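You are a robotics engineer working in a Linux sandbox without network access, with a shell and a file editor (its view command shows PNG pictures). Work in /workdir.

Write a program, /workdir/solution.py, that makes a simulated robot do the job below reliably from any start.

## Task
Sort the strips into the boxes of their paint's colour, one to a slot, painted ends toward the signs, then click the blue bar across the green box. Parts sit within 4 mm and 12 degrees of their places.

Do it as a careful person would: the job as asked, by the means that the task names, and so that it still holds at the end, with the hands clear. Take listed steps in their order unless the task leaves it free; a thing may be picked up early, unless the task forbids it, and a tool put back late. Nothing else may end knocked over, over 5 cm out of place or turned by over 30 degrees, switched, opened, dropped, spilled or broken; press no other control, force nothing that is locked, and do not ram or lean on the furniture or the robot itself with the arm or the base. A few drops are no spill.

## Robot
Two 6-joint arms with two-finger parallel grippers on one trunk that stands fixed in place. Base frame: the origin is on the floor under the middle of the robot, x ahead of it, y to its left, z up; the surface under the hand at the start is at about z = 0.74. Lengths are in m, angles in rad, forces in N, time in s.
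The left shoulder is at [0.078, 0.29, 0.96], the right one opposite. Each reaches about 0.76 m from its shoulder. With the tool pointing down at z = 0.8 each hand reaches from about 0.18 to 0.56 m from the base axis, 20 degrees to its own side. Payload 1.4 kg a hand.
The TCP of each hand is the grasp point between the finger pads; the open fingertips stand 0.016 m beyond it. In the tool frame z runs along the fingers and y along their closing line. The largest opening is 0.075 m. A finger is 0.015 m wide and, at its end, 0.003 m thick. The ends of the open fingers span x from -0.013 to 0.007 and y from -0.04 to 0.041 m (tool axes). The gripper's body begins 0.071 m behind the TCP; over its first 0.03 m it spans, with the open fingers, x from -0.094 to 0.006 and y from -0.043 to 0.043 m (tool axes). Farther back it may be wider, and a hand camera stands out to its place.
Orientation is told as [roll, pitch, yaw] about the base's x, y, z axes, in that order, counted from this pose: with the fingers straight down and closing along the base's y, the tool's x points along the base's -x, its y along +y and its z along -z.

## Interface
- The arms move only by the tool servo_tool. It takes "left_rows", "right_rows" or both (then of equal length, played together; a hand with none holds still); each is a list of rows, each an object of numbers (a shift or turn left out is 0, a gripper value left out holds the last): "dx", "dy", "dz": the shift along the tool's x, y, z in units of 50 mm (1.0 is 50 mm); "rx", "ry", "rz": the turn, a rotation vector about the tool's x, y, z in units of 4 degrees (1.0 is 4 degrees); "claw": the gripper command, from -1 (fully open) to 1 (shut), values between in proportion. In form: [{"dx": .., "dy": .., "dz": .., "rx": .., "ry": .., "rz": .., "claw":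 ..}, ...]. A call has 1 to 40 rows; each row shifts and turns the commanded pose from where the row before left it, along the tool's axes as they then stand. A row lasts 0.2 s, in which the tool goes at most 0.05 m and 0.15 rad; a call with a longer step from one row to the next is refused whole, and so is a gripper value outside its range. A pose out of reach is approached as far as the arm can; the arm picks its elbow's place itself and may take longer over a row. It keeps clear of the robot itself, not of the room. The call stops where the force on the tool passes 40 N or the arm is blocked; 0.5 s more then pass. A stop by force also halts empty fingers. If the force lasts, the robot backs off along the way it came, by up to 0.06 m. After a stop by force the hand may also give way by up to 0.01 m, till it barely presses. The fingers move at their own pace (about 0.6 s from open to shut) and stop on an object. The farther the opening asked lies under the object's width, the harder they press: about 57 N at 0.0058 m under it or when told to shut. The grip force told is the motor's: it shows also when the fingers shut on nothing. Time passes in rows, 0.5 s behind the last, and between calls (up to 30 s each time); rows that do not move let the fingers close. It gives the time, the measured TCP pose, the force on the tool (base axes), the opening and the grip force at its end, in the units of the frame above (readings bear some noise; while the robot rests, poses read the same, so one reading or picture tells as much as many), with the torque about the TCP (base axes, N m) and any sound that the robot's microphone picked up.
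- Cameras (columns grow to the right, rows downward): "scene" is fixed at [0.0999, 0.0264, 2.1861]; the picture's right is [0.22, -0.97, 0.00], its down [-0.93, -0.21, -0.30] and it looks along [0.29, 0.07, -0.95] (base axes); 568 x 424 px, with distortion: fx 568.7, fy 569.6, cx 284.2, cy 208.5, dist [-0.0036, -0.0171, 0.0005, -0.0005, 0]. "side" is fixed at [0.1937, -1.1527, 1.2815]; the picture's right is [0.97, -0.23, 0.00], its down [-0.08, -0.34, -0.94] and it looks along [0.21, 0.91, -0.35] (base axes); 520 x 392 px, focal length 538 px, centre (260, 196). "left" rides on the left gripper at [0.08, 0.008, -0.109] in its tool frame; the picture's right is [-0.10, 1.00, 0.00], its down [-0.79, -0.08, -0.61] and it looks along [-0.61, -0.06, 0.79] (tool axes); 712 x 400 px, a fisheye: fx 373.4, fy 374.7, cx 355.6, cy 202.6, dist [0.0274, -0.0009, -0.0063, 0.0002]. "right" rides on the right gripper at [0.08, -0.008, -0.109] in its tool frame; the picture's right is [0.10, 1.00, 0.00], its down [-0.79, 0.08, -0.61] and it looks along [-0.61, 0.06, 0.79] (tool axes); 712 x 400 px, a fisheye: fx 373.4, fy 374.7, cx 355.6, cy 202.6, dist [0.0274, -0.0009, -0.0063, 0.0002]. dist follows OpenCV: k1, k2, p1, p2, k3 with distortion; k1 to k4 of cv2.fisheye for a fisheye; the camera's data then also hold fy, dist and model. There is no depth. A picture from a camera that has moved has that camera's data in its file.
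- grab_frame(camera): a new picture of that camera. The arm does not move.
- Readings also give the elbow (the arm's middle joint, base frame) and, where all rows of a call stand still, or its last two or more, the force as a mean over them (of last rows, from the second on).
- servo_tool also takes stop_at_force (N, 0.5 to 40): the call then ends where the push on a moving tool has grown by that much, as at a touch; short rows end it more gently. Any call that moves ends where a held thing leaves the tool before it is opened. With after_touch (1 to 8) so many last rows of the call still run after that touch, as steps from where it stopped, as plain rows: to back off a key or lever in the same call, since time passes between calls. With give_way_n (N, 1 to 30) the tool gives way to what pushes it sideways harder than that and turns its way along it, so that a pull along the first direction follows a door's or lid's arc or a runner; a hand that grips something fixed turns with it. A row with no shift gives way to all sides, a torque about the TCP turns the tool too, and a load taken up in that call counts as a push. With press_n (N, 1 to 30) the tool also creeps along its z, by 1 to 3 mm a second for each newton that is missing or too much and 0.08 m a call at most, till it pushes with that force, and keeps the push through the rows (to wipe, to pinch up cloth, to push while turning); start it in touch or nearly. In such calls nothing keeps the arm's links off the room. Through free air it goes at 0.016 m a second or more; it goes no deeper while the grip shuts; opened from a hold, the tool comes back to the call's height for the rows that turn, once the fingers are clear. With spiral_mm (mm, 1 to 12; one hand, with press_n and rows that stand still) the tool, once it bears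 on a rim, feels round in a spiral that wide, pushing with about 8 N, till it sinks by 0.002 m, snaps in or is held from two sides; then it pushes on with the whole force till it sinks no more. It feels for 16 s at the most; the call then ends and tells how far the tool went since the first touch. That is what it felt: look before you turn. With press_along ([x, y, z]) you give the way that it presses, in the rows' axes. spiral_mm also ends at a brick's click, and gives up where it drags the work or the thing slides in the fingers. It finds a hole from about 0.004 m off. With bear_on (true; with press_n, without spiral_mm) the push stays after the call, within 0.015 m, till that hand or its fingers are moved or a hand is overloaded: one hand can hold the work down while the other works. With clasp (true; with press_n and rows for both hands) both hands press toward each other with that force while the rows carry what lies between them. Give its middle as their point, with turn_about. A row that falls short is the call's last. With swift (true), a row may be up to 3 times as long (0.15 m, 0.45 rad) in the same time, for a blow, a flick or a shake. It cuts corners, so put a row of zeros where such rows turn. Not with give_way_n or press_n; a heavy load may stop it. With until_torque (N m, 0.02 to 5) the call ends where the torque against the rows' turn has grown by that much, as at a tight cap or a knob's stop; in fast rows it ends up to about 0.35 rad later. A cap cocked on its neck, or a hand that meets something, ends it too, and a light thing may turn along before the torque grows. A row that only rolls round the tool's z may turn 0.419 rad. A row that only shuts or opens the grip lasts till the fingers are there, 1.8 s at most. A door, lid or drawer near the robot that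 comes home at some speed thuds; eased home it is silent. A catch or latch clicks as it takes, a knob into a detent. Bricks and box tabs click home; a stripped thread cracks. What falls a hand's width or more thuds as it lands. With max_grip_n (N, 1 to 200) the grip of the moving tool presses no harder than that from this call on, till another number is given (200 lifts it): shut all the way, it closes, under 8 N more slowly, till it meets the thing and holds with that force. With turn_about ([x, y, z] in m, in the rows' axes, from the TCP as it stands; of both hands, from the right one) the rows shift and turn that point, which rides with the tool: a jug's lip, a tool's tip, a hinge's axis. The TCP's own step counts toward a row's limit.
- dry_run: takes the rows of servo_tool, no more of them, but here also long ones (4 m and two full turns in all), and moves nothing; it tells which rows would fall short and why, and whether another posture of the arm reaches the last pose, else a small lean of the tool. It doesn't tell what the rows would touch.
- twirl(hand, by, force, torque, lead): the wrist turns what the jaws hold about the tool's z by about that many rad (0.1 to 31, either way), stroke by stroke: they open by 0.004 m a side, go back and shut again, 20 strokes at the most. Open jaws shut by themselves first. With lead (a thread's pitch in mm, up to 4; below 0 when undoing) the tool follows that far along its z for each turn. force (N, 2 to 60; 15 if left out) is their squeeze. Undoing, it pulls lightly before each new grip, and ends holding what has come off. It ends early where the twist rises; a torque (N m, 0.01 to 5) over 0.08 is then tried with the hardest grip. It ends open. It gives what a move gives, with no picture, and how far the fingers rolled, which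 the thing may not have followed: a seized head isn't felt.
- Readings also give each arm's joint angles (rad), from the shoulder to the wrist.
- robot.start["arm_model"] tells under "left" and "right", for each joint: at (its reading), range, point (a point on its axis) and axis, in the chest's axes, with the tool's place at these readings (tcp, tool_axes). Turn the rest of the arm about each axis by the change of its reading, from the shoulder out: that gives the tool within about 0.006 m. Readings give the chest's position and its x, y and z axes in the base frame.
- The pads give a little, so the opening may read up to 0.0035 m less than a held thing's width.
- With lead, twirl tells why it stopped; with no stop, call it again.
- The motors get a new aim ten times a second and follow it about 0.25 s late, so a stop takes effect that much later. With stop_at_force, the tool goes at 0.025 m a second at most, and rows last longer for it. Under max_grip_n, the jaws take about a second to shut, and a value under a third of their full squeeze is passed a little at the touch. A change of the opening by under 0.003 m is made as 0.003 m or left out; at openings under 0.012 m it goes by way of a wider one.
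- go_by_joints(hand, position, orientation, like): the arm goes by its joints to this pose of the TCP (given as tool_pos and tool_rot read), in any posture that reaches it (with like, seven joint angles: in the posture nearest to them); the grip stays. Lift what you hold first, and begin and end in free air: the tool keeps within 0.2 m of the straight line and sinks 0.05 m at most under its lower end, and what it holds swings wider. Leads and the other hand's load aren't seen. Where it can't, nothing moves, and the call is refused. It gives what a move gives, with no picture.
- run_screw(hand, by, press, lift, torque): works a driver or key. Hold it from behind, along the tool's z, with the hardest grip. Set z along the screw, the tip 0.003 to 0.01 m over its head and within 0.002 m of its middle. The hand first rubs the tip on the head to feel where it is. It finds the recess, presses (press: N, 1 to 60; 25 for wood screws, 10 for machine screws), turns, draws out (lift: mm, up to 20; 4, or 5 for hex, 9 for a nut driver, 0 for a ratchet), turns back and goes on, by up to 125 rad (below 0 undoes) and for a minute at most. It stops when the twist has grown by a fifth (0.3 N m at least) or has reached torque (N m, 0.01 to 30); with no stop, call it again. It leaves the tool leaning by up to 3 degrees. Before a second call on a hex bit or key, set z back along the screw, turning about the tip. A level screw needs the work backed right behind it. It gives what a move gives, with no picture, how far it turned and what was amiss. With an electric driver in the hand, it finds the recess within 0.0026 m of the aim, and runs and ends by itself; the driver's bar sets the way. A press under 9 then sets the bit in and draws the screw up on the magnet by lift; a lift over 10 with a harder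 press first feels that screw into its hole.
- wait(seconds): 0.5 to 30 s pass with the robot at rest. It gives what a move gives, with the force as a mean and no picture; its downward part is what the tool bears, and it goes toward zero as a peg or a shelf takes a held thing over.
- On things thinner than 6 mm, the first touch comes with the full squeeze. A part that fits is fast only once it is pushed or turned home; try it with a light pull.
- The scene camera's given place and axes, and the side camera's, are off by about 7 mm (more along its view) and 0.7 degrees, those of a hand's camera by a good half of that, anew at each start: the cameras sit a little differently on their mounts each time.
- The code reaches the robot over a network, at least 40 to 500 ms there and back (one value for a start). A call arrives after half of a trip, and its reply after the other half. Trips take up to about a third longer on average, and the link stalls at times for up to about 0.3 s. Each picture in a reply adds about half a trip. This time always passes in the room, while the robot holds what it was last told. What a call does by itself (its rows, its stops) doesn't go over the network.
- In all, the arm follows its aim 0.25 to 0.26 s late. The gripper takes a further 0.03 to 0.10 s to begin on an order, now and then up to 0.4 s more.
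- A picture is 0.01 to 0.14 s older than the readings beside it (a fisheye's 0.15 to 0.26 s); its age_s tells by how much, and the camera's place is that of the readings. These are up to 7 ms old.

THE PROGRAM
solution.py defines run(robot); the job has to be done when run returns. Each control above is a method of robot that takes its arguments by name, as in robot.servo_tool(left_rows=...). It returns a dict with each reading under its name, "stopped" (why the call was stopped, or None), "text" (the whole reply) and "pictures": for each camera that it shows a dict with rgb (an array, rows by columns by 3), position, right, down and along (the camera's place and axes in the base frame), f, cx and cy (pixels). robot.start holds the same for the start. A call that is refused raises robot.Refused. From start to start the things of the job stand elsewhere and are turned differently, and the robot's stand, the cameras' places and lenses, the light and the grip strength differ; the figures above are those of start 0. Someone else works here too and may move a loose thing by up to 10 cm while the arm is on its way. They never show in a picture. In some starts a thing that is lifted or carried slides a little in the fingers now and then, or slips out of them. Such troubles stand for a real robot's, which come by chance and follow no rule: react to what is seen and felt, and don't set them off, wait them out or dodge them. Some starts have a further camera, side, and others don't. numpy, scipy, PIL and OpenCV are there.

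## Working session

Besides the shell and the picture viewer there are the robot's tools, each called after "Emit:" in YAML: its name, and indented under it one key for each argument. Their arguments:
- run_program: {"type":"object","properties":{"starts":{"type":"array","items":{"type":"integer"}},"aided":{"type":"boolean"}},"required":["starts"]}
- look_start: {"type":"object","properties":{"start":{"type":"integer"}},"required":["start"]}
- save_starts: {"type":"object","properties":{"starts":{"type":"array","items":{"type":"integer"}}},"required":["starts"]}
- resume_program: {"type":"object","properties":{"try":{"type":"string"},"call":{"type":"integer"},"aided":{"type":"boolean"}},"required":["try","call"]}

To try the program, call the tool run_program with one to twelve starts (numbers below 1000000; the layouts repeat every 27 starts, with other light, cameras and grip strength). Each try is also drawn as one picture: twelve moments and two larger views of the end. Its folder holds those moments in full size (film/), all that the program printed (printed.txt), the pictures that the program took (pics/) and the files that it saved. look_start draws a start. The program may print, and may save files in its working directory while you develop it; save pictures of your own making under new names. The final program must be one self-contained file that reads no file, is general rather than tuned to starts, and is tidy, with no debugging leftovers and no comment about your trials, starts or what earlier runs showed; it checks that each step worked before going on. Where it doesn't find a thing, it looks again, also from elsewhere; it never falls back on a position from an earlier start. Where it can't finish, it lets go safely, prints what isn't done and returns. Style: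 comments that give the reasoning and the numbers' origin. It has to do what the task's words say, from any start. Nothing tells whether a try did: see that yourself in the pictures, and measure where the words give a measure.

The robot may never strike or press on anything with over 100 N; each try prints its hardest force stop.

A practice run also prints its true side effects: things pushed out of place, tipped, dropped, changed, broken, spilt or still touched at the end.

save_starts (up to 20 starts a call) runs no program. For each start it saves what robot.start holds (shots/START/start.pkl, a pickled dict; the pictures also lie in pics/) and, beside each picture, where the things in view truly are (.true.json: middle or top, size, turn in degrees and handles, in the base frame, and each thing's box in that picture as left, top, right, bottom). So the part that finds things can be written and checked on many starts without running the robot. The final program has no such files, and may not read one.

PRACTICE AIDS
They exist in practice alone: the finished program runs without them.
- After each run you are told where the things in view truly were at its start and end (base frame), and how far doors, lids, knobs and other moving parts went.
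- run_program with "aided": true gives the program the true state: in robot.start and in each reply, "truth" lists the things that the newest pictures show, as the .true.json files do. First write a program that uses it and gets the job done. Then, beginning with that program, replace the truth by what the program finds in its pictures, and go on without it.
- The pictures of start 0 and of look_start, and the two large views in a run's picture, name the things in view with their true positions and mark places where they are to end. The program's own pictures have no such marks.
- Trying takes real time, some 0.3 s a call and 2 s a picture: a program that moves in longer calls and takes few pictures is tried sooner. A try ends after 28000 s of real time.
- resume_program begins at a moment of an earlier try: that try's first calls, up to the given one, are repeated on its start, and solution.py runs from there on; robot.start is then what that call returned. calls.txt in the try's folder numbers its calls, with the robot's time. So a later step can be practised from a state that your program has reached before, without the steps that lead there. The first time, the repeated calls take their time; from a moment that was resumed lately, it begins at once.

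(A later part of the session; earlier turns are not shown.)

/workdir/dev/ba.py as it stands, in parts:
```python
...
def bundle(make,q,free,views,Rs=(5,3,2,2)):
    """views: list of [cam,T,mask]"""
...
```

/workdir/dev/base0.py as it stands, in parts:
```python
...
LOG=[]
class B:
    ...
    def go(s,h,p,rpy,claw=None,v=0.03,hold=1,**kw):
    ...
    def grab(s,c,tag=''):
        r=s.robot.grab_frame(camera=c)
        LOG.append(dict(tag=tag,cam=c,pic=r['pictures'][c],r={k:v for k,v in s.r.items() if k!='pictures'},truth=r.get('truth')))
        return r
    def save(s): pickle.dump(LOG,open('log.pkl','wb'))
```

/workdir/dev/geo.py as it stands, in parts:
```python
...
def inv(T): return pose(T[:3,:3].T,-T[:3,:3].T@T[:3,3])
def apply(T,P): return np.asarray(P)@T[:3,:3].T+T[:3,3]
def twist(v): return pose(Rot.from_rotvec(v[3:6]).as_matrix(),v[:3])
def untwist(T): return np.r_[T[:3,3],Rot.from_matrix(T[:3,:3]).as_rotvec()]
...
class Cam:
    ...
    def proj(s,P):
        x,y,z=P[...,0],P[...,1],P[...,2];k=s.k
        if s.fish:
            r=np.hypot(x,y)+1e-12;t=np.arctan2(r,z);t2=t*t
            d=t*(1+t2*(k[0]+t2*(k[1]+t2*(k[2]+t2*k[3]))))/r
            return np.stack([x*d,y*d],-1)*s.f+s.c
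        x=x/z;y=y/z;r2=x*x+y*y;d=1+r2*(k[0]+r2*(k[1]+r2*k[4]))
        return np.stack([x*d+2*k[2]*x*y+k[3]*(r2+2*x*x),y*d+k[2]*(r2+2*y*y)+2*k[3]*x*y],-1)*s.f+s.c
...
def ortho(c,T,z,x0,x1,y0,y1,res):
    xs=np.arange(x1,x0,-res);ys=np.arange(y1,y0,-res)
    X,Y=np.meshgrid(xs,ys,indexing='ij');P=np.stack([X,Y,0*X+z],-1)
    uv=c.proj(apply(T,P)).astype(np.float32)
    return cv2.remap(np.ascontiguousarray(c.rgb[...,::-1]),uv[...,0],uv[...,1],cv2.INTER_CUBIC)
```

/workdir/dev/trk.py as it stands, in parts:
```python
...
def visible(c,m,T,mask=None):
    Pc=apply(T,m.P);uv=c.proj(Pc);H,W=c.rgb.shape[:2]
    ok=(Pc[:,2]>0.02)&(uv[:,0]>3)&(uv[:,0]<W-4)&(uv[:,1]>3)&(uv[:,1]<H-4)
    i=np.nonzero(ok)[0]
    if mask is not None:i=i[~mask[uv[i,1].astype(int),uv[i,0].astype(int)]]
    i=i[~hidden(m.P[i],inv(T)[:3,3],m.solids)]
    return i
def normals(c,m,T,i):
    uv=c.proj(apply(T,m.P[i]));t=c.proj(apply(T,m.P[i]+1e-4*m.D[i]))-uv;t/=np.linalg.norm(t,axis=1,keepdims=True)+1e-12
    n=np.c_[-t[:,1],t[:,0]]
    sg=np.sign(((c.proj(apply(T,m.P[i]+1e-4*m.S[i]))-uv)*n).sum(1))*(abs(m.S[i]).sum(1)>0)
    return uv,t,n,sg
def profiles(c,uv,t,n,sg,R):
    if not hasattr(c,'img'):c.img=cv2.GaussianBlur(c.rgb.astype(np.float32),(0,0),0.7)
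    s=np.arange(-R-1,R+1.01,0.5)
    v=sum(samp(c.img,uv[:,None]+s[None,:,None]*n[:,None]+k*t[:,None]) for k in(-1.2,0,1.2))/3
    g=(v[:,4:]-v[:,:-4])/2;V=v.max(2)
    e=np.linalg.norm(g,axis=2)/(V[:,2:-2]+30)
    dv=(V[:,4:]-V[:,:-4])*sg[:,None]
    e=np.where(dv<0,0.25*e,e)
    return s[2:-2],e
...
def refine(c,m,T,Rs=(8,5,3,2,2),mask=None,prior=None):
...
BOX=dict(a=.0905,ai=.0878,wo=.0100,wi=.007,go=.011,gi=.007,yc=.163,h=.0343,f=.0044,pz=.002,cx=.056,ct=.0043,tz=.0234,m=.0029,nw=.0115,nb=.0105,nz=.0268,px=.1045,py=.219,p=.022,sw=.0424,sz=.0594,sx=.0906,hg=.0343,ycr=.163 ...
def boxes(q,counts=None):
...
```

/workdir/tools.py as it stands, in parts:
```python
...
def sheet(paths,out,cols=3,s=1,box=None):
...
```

View /workdir/v/a.png

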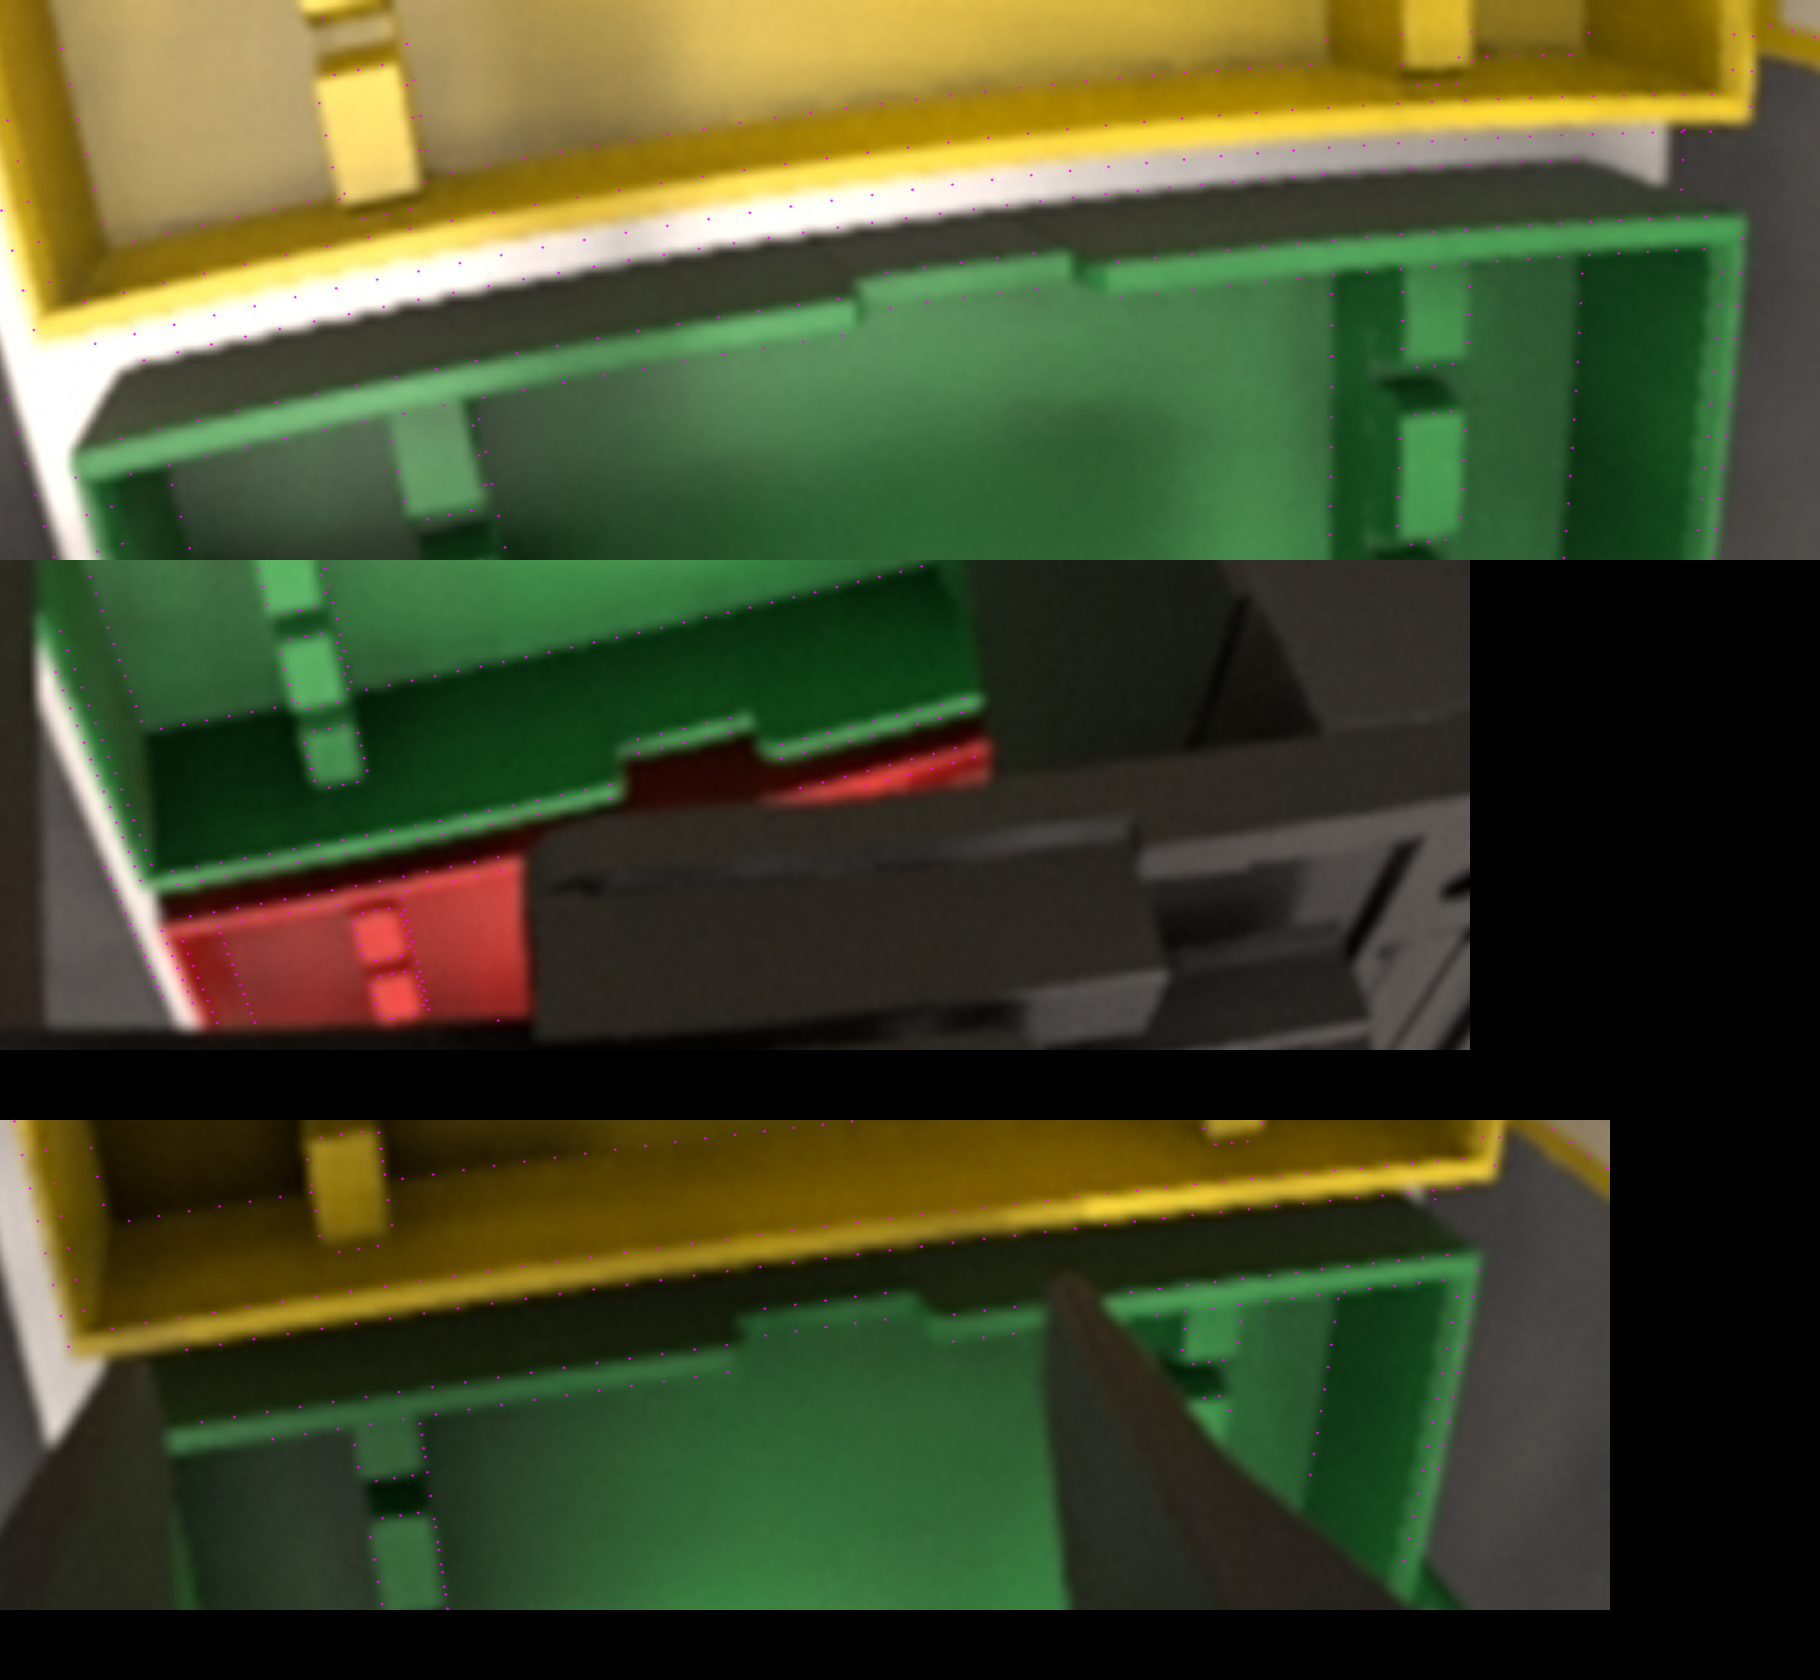

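```bash
cd /workdir; cat >> dev/trk.py <<'E'
from scipy.ndimage import gaussian_filter1d
def jac(c,Pc,n):
    uv=c.proj(Pc);G=np.stack([((c.proj(Pc+1e-5*e)-uv)*n).sum(1)/1e-5 for e in np.eye(3)],1)
    return np.c_[G,np.cross(Pc,G)]
def wide(c,m,T,mask=None,sp=0.005,sr=0.02,K=150,R=30,N=700,seed=0):
    rng=np.random.default_rng(seed)
    i=visible(c,m,T,mask)
    if len(i)>N:i=rng.choice(i,N,replace=False)
    uv,t,n,sg=normals(c,m,T,i);s,e=profiles(c,uv,t,n,sg,R)
    pk=np.zeros_like(e);pk[:,1:-1]=np.where((e[:,1:-1]>=e[:,:-2])&(e[:,1:-1]>e[:,2:]),np.clip((e[:,1:-1]-0.015)/0.05,0,1),0)
    Pc=apply(T,m.P[i]);J=jac(c,Pc,n);w=m.W[i]
    Pi=np.diag([1/sp**2]*3+[1/sr**2]*3)
    d=rng.normal(size=(K,6))*np.r_[[sp]*3,[sr]*3];d[0]=0
    ctr=Pc.mean(0);d[1::2,:3]-=np.cross(d[1::2,3:],ctr)
    H=np.linalg.inv((J*w[:,None]).T@J+Pi);a=np.arange(len(i))
    for sig in(3,2,1.2):
        Lg=np.log(gaussian_filter1d(pk,2*sig,axis=1,mode='constant')*(2*sig*2.5)+0.25);g=np.gradient(Lg,0.5,axis=1)*sig*sig
        for it in range(8):
            k=np.clip(np.round((d@J.T+R)*2).astype(int),0,len(s)-1)
            d=d+2*(g[a,k]*w)@J@H
    k=np.clip(np.round((d@J.T+R)*2).astype(int),0,len(s)-1)
    sc=(Lg[a,k]*w).sum(1)
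    return twist(d[sc.argmax()])@T
def classes(rgb):
    v=cv2.GaussianBlur(rgb.astype(np.float32),(0,0),0.6)
    mx=v.max(2);grey=(mx-v.min(2)<0.25*mx)&(mx>30)&(mx<200)
    g=np.median(v[grey],0);v=v*(g.mean()/g)
    h,s,b=cv2.split(cv2.cvtColor((v/255).astype(np.float32),cv2.COLOR_RGB2HSV));h=(h+60)%360-60
    lit=b>0.07
    return dict(yellow=(h>38)&(h<68)&(s>.55)&lit,green=(h>95)&(h<165)&(s>.3)&lit,red=(h>-20)&(h<9)&(s>.55)&lit,
        brown=(h>2)&(h<32)&(s>.22)&(s<.65)&lit&(b<.65),blue=(h>205)&(h<245)&(s>.42)&lit)
PATCH=dict(boxes=(.765,[('yellow',.09,.109,.217),('green',.09,-.098,.098),('red',.09,-.217,-.109)]),
  rack=(.75,[('brown',.09,-.09,.09)]),bar=(.755,[('blue',.1,-.01,.01)]))
def coarse(c,Tc,kind,yaws,area=(.15,.95,-.75,.8),mask=None,res=.003):
    z,parts=PATCH[kind]
    xs=np.arange(area[0],area[1],res);ys=np.arange(area[2],area[3],res);X,Y=np.meshgrid(xs,ys,indexing='ij')
    Pc=apply(inv(Tc),np.stack([X,Y,0*X+z],-1));uv=c.proj(Pc).astype(np.float32);uv[Pc[...,2]<.02]=-9
    cl=classes(c.rgb);maps={}
    for p in parts:
        a=cl[p[0]].astype(np.float32)
        maps[p[0]]=cv2.remap(a,uv[...,0],uv[...,1],cv2.INTER_LINEAR)
    r=int(max(np.hypot(p[1]+.02,max(abs(p[2]),abs(p[3]))+.02) for p in parts)/res);g=np.arange(-r,r+1)*res;U,V=np.meshgrid(g,g,indexing='ij')
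    best=None;allsc=[]
    for yaw in yaws:
        x=U*np.cos(yaw)+V*np.sin(yaw);y=V*np.cos(yaw)-U*np.sin(yaw);sc=0
        for name,a,y0,y1 in parts:
            d=np.maximum(abs(x)-a,np.maximum(y0-y,y-y1));k=np.clip(.5-d/res,0,1)
            k=(2*k-np.clip(.5-(d-.02)/res,0,1))/k.sum()
            sc=sc+cv2.filter2D(maps[name],-1,k.astype(np.float32),borderType=cv2.BORDER_CONSTANT)/len(parts)
        i,j=np.unravel_index(sc.argmax(),sc.shape)
        if best is None or sc[i,j]>best[0]:best=(sc[i,j],xs[i],ys[j],yaw)
    return best
E
cat > dev/t1.py <<'E'
from ba import *
import sys,time;sys.path.insert(0,'.');from tools import sheet
q,views=pickle.load(open('dev/boxviews.pkl','rb'))
m=boxes(q)
for v in views:
    c,T,mask=v;t=time.time();a=refine(c,m,T,(2,),mask)[1];T2=wide(c,m,T,mask);T2,b,n=refine(c,m,T2,(3,2,2),mask);print(round(a,2),round(b,2),untwist(T2@inv(T)),round(time.time()-t,2));v[1]=T2
q=bundle(boxes,q,[k for k in BOX if k not in('p','pz','nw','nb')],views,(3,2,2))
pickle.dump((q,views),open('dev/boxviews.pkl','wb'))
for s in range(27):
    d=pickle.load(open(f'shots/{s}/start.pkl','rb'));c=Cam(d['pictures']['scene'])
    t=time.time()
    print(s,np.array(coarse(c,c.T,'boxes',np.radians(np.arange(-30,31,2)))),np.array(coarse(c,c.T,'rack',np.radians(np.arange(-45,45,3)),(.2,.8,0,.75))),np.array(coarse(c,c.T,'rack',np.radians(np.arange(-45,45,3)),(.2,.8,-.7,0))),np.array(coarse(c,c.T,'bar',np.radians(np.arange(-90,90,3)))),round(time.time()-t,1))
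E
time python3 dev/t1.py | sed 's/np.float64//g'
```

```text
0.86 0.86 [ 0.     -0.     -0.     -0.0001 -0.     -0.    ] 0.17
0.88 0.88 [ 0. -0. -0. -0. -0.  0.] 0.11
0.86 0.86 [ 0.     -0.     -0.     -0.0001 -0.     -0.    ] 0.11
0.85 0.85 [ 0.  0. -0. -0. -0. -0.] 0.13
0.77 0.77 [ 0.      0.     -0.      0.     -0.0001 -0.    ] 0.12
0.67 0.67 [0. 0. 0. 0. 0. 0.] 0.09
0.77 0.77 [ 0. -0.  0. -0. -0. -0.] 0.1
0.69 0.69 [ 0.     -0.     -0.     -0.0001 -0.      0.0001] 0.08
0.56 0.56 [-0.      0.      0.      0.      0.0001  0.    ] 0.07
0.67 0.66 [ 0.0001  0.0001 -0.0001  0.0005 -0.0003 -0.0002] 0.08
0.75 0.76 [ 0.     -0.     -0.     -0.0001 -0.0001 -0.    ] 0.08
0.86 0.86 [ 0. -0.  0. -0. -0. -0.] 0.09
0.88 0.88 [-0. -0.  0. -0.  0.  0.] 0.12
0.91 0.91 [ 0. -0.  0. -0. -0. -0.] 0.09
0.87 0.87 [-0. -0.  0. -0.  0.  0.] 0.09
0.7 0.7 [-0.      0.     -0.      0.0001  0.0001  0.    ] 0.07
0.72 0.72 [-0.      0.     -0.      0.      0.0002 -0.    ] 0.07
3 {'a': (90.41), 'ai': (87.68), 'wo': (10.79), 'wi': (6.65), 'go': (10.57), 'gi': (6.76), 'yc': (163.11), 'h': (34.25), 'f': (4.36), 'cx': (55.91), 'ct': (4.31), 'tz': (23.43), 'm': (2.89), 'nz': (26.76), 'px': (104.45), 'py': (220.88), 'sw': (42.4), 'sz': (59.39), 'sx': (90.66), 'hg': (34.3), 'ycr': (162.95)} [0.36 0.34 0.36 0.34 0.36 0.39 0.36 0.39 0.44 0.52 0.4  0.3  0.3  0.24 0.33 0.52 0.36]
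2 {'a': (90.45), 'ai': (87.73), 'wo': (10.8), 'wi': (6.64), 'go': (10.54), 'gi': (6.76), 'yc': (163.1), 'h': (34.2), 'f': (4.3), 'cx': (55.91), 'ct': (4.31), 'tz': (23.34), 'm': (2.88), 'nz': (26.62), 'px': (104.49), 'py': (220.8), 'sw': (42.41), 'sz': (59.29), 'sx': (90.66), 'hg': (34.23), 'ycr': (162.93)} [0.34 0.32 0.34 0.32 0.34 0.37 0.33 0.32 0.39 0.45 0.36 0.27 0.29 0.23 0.32 0.49 0.34]
2 {'a': (90.45), 'ai': (87.75), 'wo': (10.81), 'wi': (6.63), 'go': (10.53), 'gi': (6.77), 'yc': (163.09), 'h': (34.2), 'f': (4.29), 'cx': (55.91), 'ct': (4.31), 'tz': (23.32), 'm': (2.89), 'nz': (26.58), 'px': (104.5), 'py': (220.81), 'sw': (42.41), 'sz': (59.27), 'sx': (90.66), 'hg': (34.22), 'ycr': (162.93)} [0.34 0.32 0.34 0.32 0.35 0.37 0.33 0.32 0.39 0.45 0.35 0.27 0.29 0.23 0.32 0.47 0.35]
0 [0.5651 0.528  0.042  0.    ] [ 0.6128  0.482   0.405  -0.3142] [ 0.527   0.392  -0.28   -0.1047] [0.621 0.717 0.285 0.733] 1.4
1 [0.8562 0.561  0.123  0.    ] [0.6927 0.485  0.483  0.4189] [ 0.6921  0.554  -0.232   0.1571] [0.5781 0.786  0.342  0.6807] 1.6
2 [0.6275 0.51   0.048  0.    ] [0.4993 0.413  0.387  0.3142] [ 0.6718  0.482  -0.304   0.1571] [ 0.2331  0.723   0.354  -1.2043] 1.4
3 [ 0.5514  0.516  -0.066   0.    ] [ 0.6718  0.506   0.288  -0.2618] [ 0.6764  0.47   -0.424  -0.2094] [0.291  0.693  0.189  1.5184] 1.3
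4 [0.5538 0.537  0.039  0.    ] [0.6186 0.512  0.387  0.0524] [ 0.5547  0.437  -0.331   0.0524] [ 0.4125  0.672   0.171  -1.4137] 1.5
5 [0.6896 0.507  0.099  0.    ] [0.5409 0.416  0.498  0.2094] [ 0.6882  0.488  -0.268   0.3142] [ 0.2901  0.723   0.48   -1.0996] 1.4
6 [ 0.4892  0.498  -0.009   0.    ] [ 0.6193  0.488   0.351  -0.1047] [ 0.6595  0.521  -0.367  -0.2618] [0.6534 0.753  0.327  0.6807] 1.4
7 [0.5715 0.522  0.081  0.0349] [ 0.4784  0.509   0.45   -0.3142] [ 0.182   0.461  -0.274  -0.5236] [0.3045 0.798  0.345  0.    ] 1.4
8 [0.7355 0.507  0.138  0.    ] [0.4543 0.467  0.522  0.2618] [ 0.6976  0.551  -0.226   0.    ] [0.1273 0.636  0.546  1.5184] 1.5
9 [0.8655 0.513  0.09   0.    ] [ 0.6519  0.491   0.447  -0.3665] [ 0.6996  0.506  -0.292   0.4189] [ 0.2377  0.657   0.441  -1.5708] 1.4
10 [0.7081 0.552  0.003  0.0349] [0.4902 0.527  0.342  0.1571] [ 0.3319  0.419  -0.313  -0.2094] [ 0.4643  0.687   0.015  -1.5184] 1.3
11 [ 0.4907  0.507  -0.018   0.    ] [0.6257 0.398  0.294  0.2618] [ 0.6666  0.44   -0.331  -0.1571] [0.7056 0.63   0.297  0.7854] 1.4
12 [0.7872 0.552  0.081  0.0349] [0.6676 0.485  0.402  0.0524] [ 0.6209  0.419  -0.277   0.3142] [0.4025 0.582  0.582  0.3665] 1.3
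13 [0.4304 0.525  0.057  0.    ] [ 0.503   0.479   0.405  -0.0524] [ 0.6015  0.575  -0.322   0.3665] [ 0.3577  0.726   0.444  -0.6807] 1.4
14 [0.425 0.543 0.036 0.   ] [0.5945 0.449  0.366  0.576 ] [ 0.4361  0.572  -0.322   0.2094] [0.3273 0.744  0.435  0.0524] 1.3
15 [ 0.6283  0.516  -0.069   0.    ] [0.5692 0.479  0.324  0.3142] [ 0.6337  0.563  -0.421  -0.4189] [0.4278 0.729  0.207  1.0472] 1.3
16 [0.3865 0.501  0.     0.    ] [ 0.6308  0.419   0.345  -0.0524] [ 0.6754  0.527  -0.367  -0.1571] [0.6867 0.726  0.321  0.9425] 1.3
17 [ 0.5807  0.486  -0.057   0.    ] [ 0.5913  0.437   0.321  -0.3665] [ 0.6124  0.512  -0.4    -0.2618] [ 0.586   0.651   0.276  -1.5708] 1.3
18 [ 0.8073  0.555  -0.018   0.    ] [ 0.6252  0.518   0.324  -0.1047] [ 0.6064  0.431  -0.376   0.3142] [0.504  0.774  0.186  0.1571] 1.1
19 [ 0.6849  0.51   -0.06    0.    ] [ 0.5855  0.488   0.318  -0.6283] [ 0.6613  0.515  -0.418   0.0524] [ 0.5235  0.654   0.03   -1.4137] 1.1
20 [ 0.8019  0.567  -0.024  -0.0349] [ 0.3004  0.476   0.309  -0.0524] [ 0.5732  0.473  -0.376  -0.3142] [ 0.3392  0.732   0.207  -1.1519] 1.7
21 [0.5274 0.504  0.102  0.    ] [0.7323 0.485  0.474  0.5236] [ 0.6003  0.491  -0.256   0.6283] [0.3635 0.786  0.417  0.3142] 1.5
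22 [0.5969 0.51   0.102  0.    ] [0.6096 0.41   0.477  0.1571] [ 0.6915  0.506  -0.241   0.1047] [0.477  0.732  0.321  0.9425] 1.4
23 [ 0.8129  0.642  -0.075   0.    ] [0.7277 0.593  0.297  0.3142] [ 0.5625  0.587  -0.427  -0.4189] [ 0.4025  0.774   0.138  -1.5708] 1.5
24 [ 0.7385  0.504  -0.006   0.    ] [ 0.6194  0.461   0.333  -0.2094] [ 0.7364  0.572  -0.352   0.2618] [ 0.0838  0.816  -0.078   1.4661] 1.4
25 [0.8561 0.579  0.096  0.0349] [ 0.6456  0.539   0.444  -0.2094] [ 0.6472  0.551  -0.289   0.0524] [0.6068 0.783  0.345  0.576 ] 1.5
26 [0.551 0.516 0.09  0.   ] [0.6304 0.458  0.453  0.1047] [ 0.7044  0.467  -0.259  -0.0524] [0.5591 0.723  0.351  0.8901] 1.4
real	0m42.623s
user	0m43.365s
sys	0m1.187s
```

```bash
cd /workdir; cat > dev/t1.py <<'E'
from ba import *
import sys,time;sys.path.insert(0,'.');from tools import sheet
q,views=pickle.load(open('dev/boxviews.pkl','rb'))
m=boxes(q)
ims=[]
for k in (1,6,9):
    c,T,mask=views[k]
    o=ortho(c,T,q['h'],-.06,.06,.07,.25,.0001)
    for y in (q['yc']+.044+q['wo'],q['yc']+.044+q['wi'],q['yc']-.044-q['wo'],q['yc']-.044-q['wi'],.088+q['go'],.088+q['gi']):
        for x in range(0,1200,40):cv2.circle(o,(int((.25-y)/.0001),x),3,(255,0,255),-1)
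    ims.append(o[300:900])
sheet(ims,'v/a.png',1,0.9)
E
time python3 dev/t1.py | sed 's/np.float64//g'
```

```text
real	0m1.494s
user	0m1.129s
sys	0m0.433s
```

View /workdir/v/a.png

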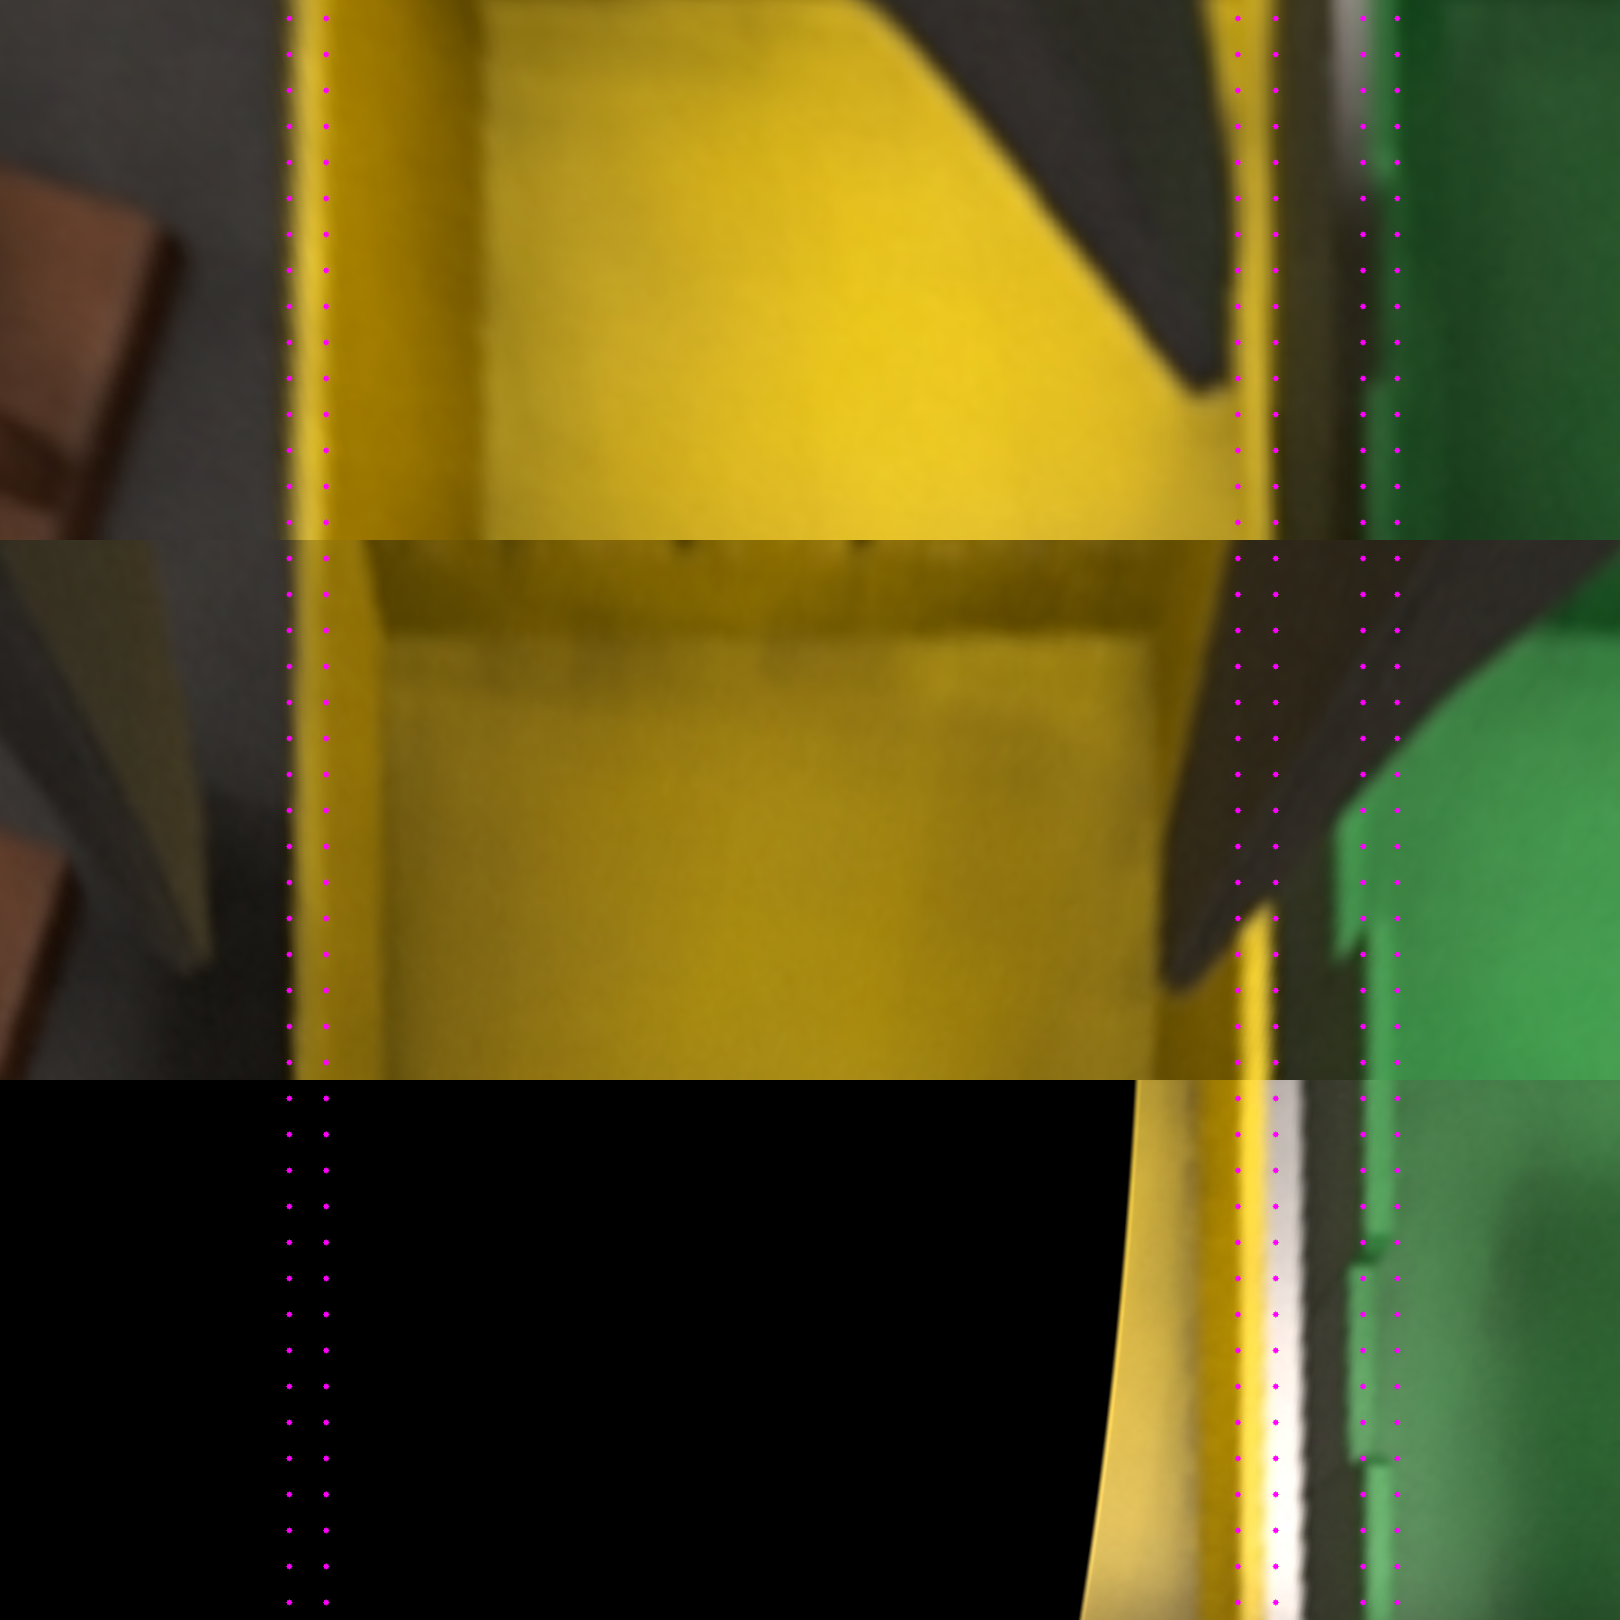

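```bash
cd /workdir; python3 - <<'E'
s=open('dev/trk.py').read()
s=s.replace("e=np.linalg.norm(g,axis=2)/(V[:,2:-2]+30)","e=np.linalg.norm(g,axis=2)/(V.mean(1,keepdims=True)+30)")
s=s.replace("c.img=cv2.GaussianBlur(c.rgb.astype(np.float32),(0,0),0.7)","c.img=cv2.GaussianBlur(c.rgb.astype(np.float32),(0,0),0.5)")
open('dev/trk.py','w').write(s)
E
cat > dev/t1.py <<'E'
from ba import *
q,views=pickle.load(open('dev/boxviews.pkl','rb'))
q=bundle(boxes,q,[k for k in BOX if k not in('p','pz','nw','nb')],views,(3,2,2))
pickle.dump((q,views),open('dev/boxviews.pkl','wb'))
E
python3 dev/t1.py | sed 's/np.float64//g' | tail -1
(cat dev/geo.py; grep -v '^from geo' dev/trk.py; cat dev/base0.py; cat <<'E'
def run(robot):
    b=B(robot);go=b.go
    go('right',[0.25,-0.46,0.98],[0,0,0]);go('left',[0.25,0.46,0.98],[0,0,0])
    c=Cam(b.grab('scene','scene')['pictures']['scene'])
    bx=coarse(c,c.T,'boxes',np.radians(np.arange(-10,11,2)));rk={'left':coarse(c,c.T,'rack',np.radians(np.arange(-45,45,3)),(.2,.8,0,.75)),'right':coarse(c,c.T,'rack',np.radians(np.arange(-45,45,3)),(.2,.8,-.7,0))};bar=coarse(c,c.T,'bar',np.radians(np.arange(-90,90,3)))
    LOG.append(dict(tag='coarse',bx=bx,rk=rk,bar=bar))
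    for h,sg in(('left',1),('right',-1)):
        def L(p,rpy,w=None,tag=''):
            go(h,p,rpy,claw=None if w is None else 1-2*w/75,hold=4 if w is not None else 2);b.grab(h,tag);LOG[-1]['aim']=b.cmd[h]
        x,y=bx[1:3]
        L([x-.10,y+sg*.03,.88],[0,-.25,0],tag='box')
        for w in(75,50,25,12,0):L([x-.04,y+sg*.02,.835],[0,-.25,0],w,'finger')
        L([x-.04,y+sg*.16,.835],[0,-.25,0],0,'finger')
        L([x-.04,y+sg*.16,.835],[0,-.25,0],14,'finger')
        L([x-.06,y+sg*.06,.835],[0,-.0,0],75,'box')
        L([x-.06,y+sg*.10,.835],[0,-.25,-sg*1.2],75,'box')
        _,x,y,a=rk[h];u=np.array([np.cos(a),np.sin(a)]);v=np.array([-u[1],u[0]]);p=np.array([x,y])
        L([*(p-.07*u),.86],[0,-.25,a],75,'rack')
        L([*(p-.04*u+.05*v),.815],[0,-.25,a],14,'rack')
        L([*(p-.04*u-.05*v),.815],[0,-.25,a],14,'rack')
        L([*(p-.04*u),.83],[0,-.25,a+sg*.8],75,'rack')
        if h=='left':
            _,x,y,a=bar
            d=np.array([x-.06,y-.3]);az=np.arctan2(d[1],d[0]);d=d/np.linalg.norm(d)*min(.54,np.linalg.norm(d)-.05)
            L([.06+d[0],.3+d[1],.88],[0,-.3,az],75,'bar')
        go(h,[0.25,sg*0.46,0.98],[0,0,0])
    b.save()
E
) > solution.py
```

```text
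2 {'a': (90.41), 'ai': (88.07), 'wo': (10.26), 'wi': (6.87), 'go': (10.29), 'gi': (6.98), 'yc': (163.14), 'h': (34.85), 'f': (4.4), 'cx': (55.92), 'ct': (4.1), 'tz': (23.99), 'm': (3.14), 'nz': (27.34), 'px': (103.99), 'py': (220.78), 'sw': (42.25), 'sz': (59.93), 'sx': (90.53), 'hg': (34.89), 'ycr': (163.02)} [0.27 0.26 0.25 0.23 0.28 0.32 0.25 0.26 0.28 0.37 0.25 0.21 0.23 0.2  0.28 0.35 0.29]
```

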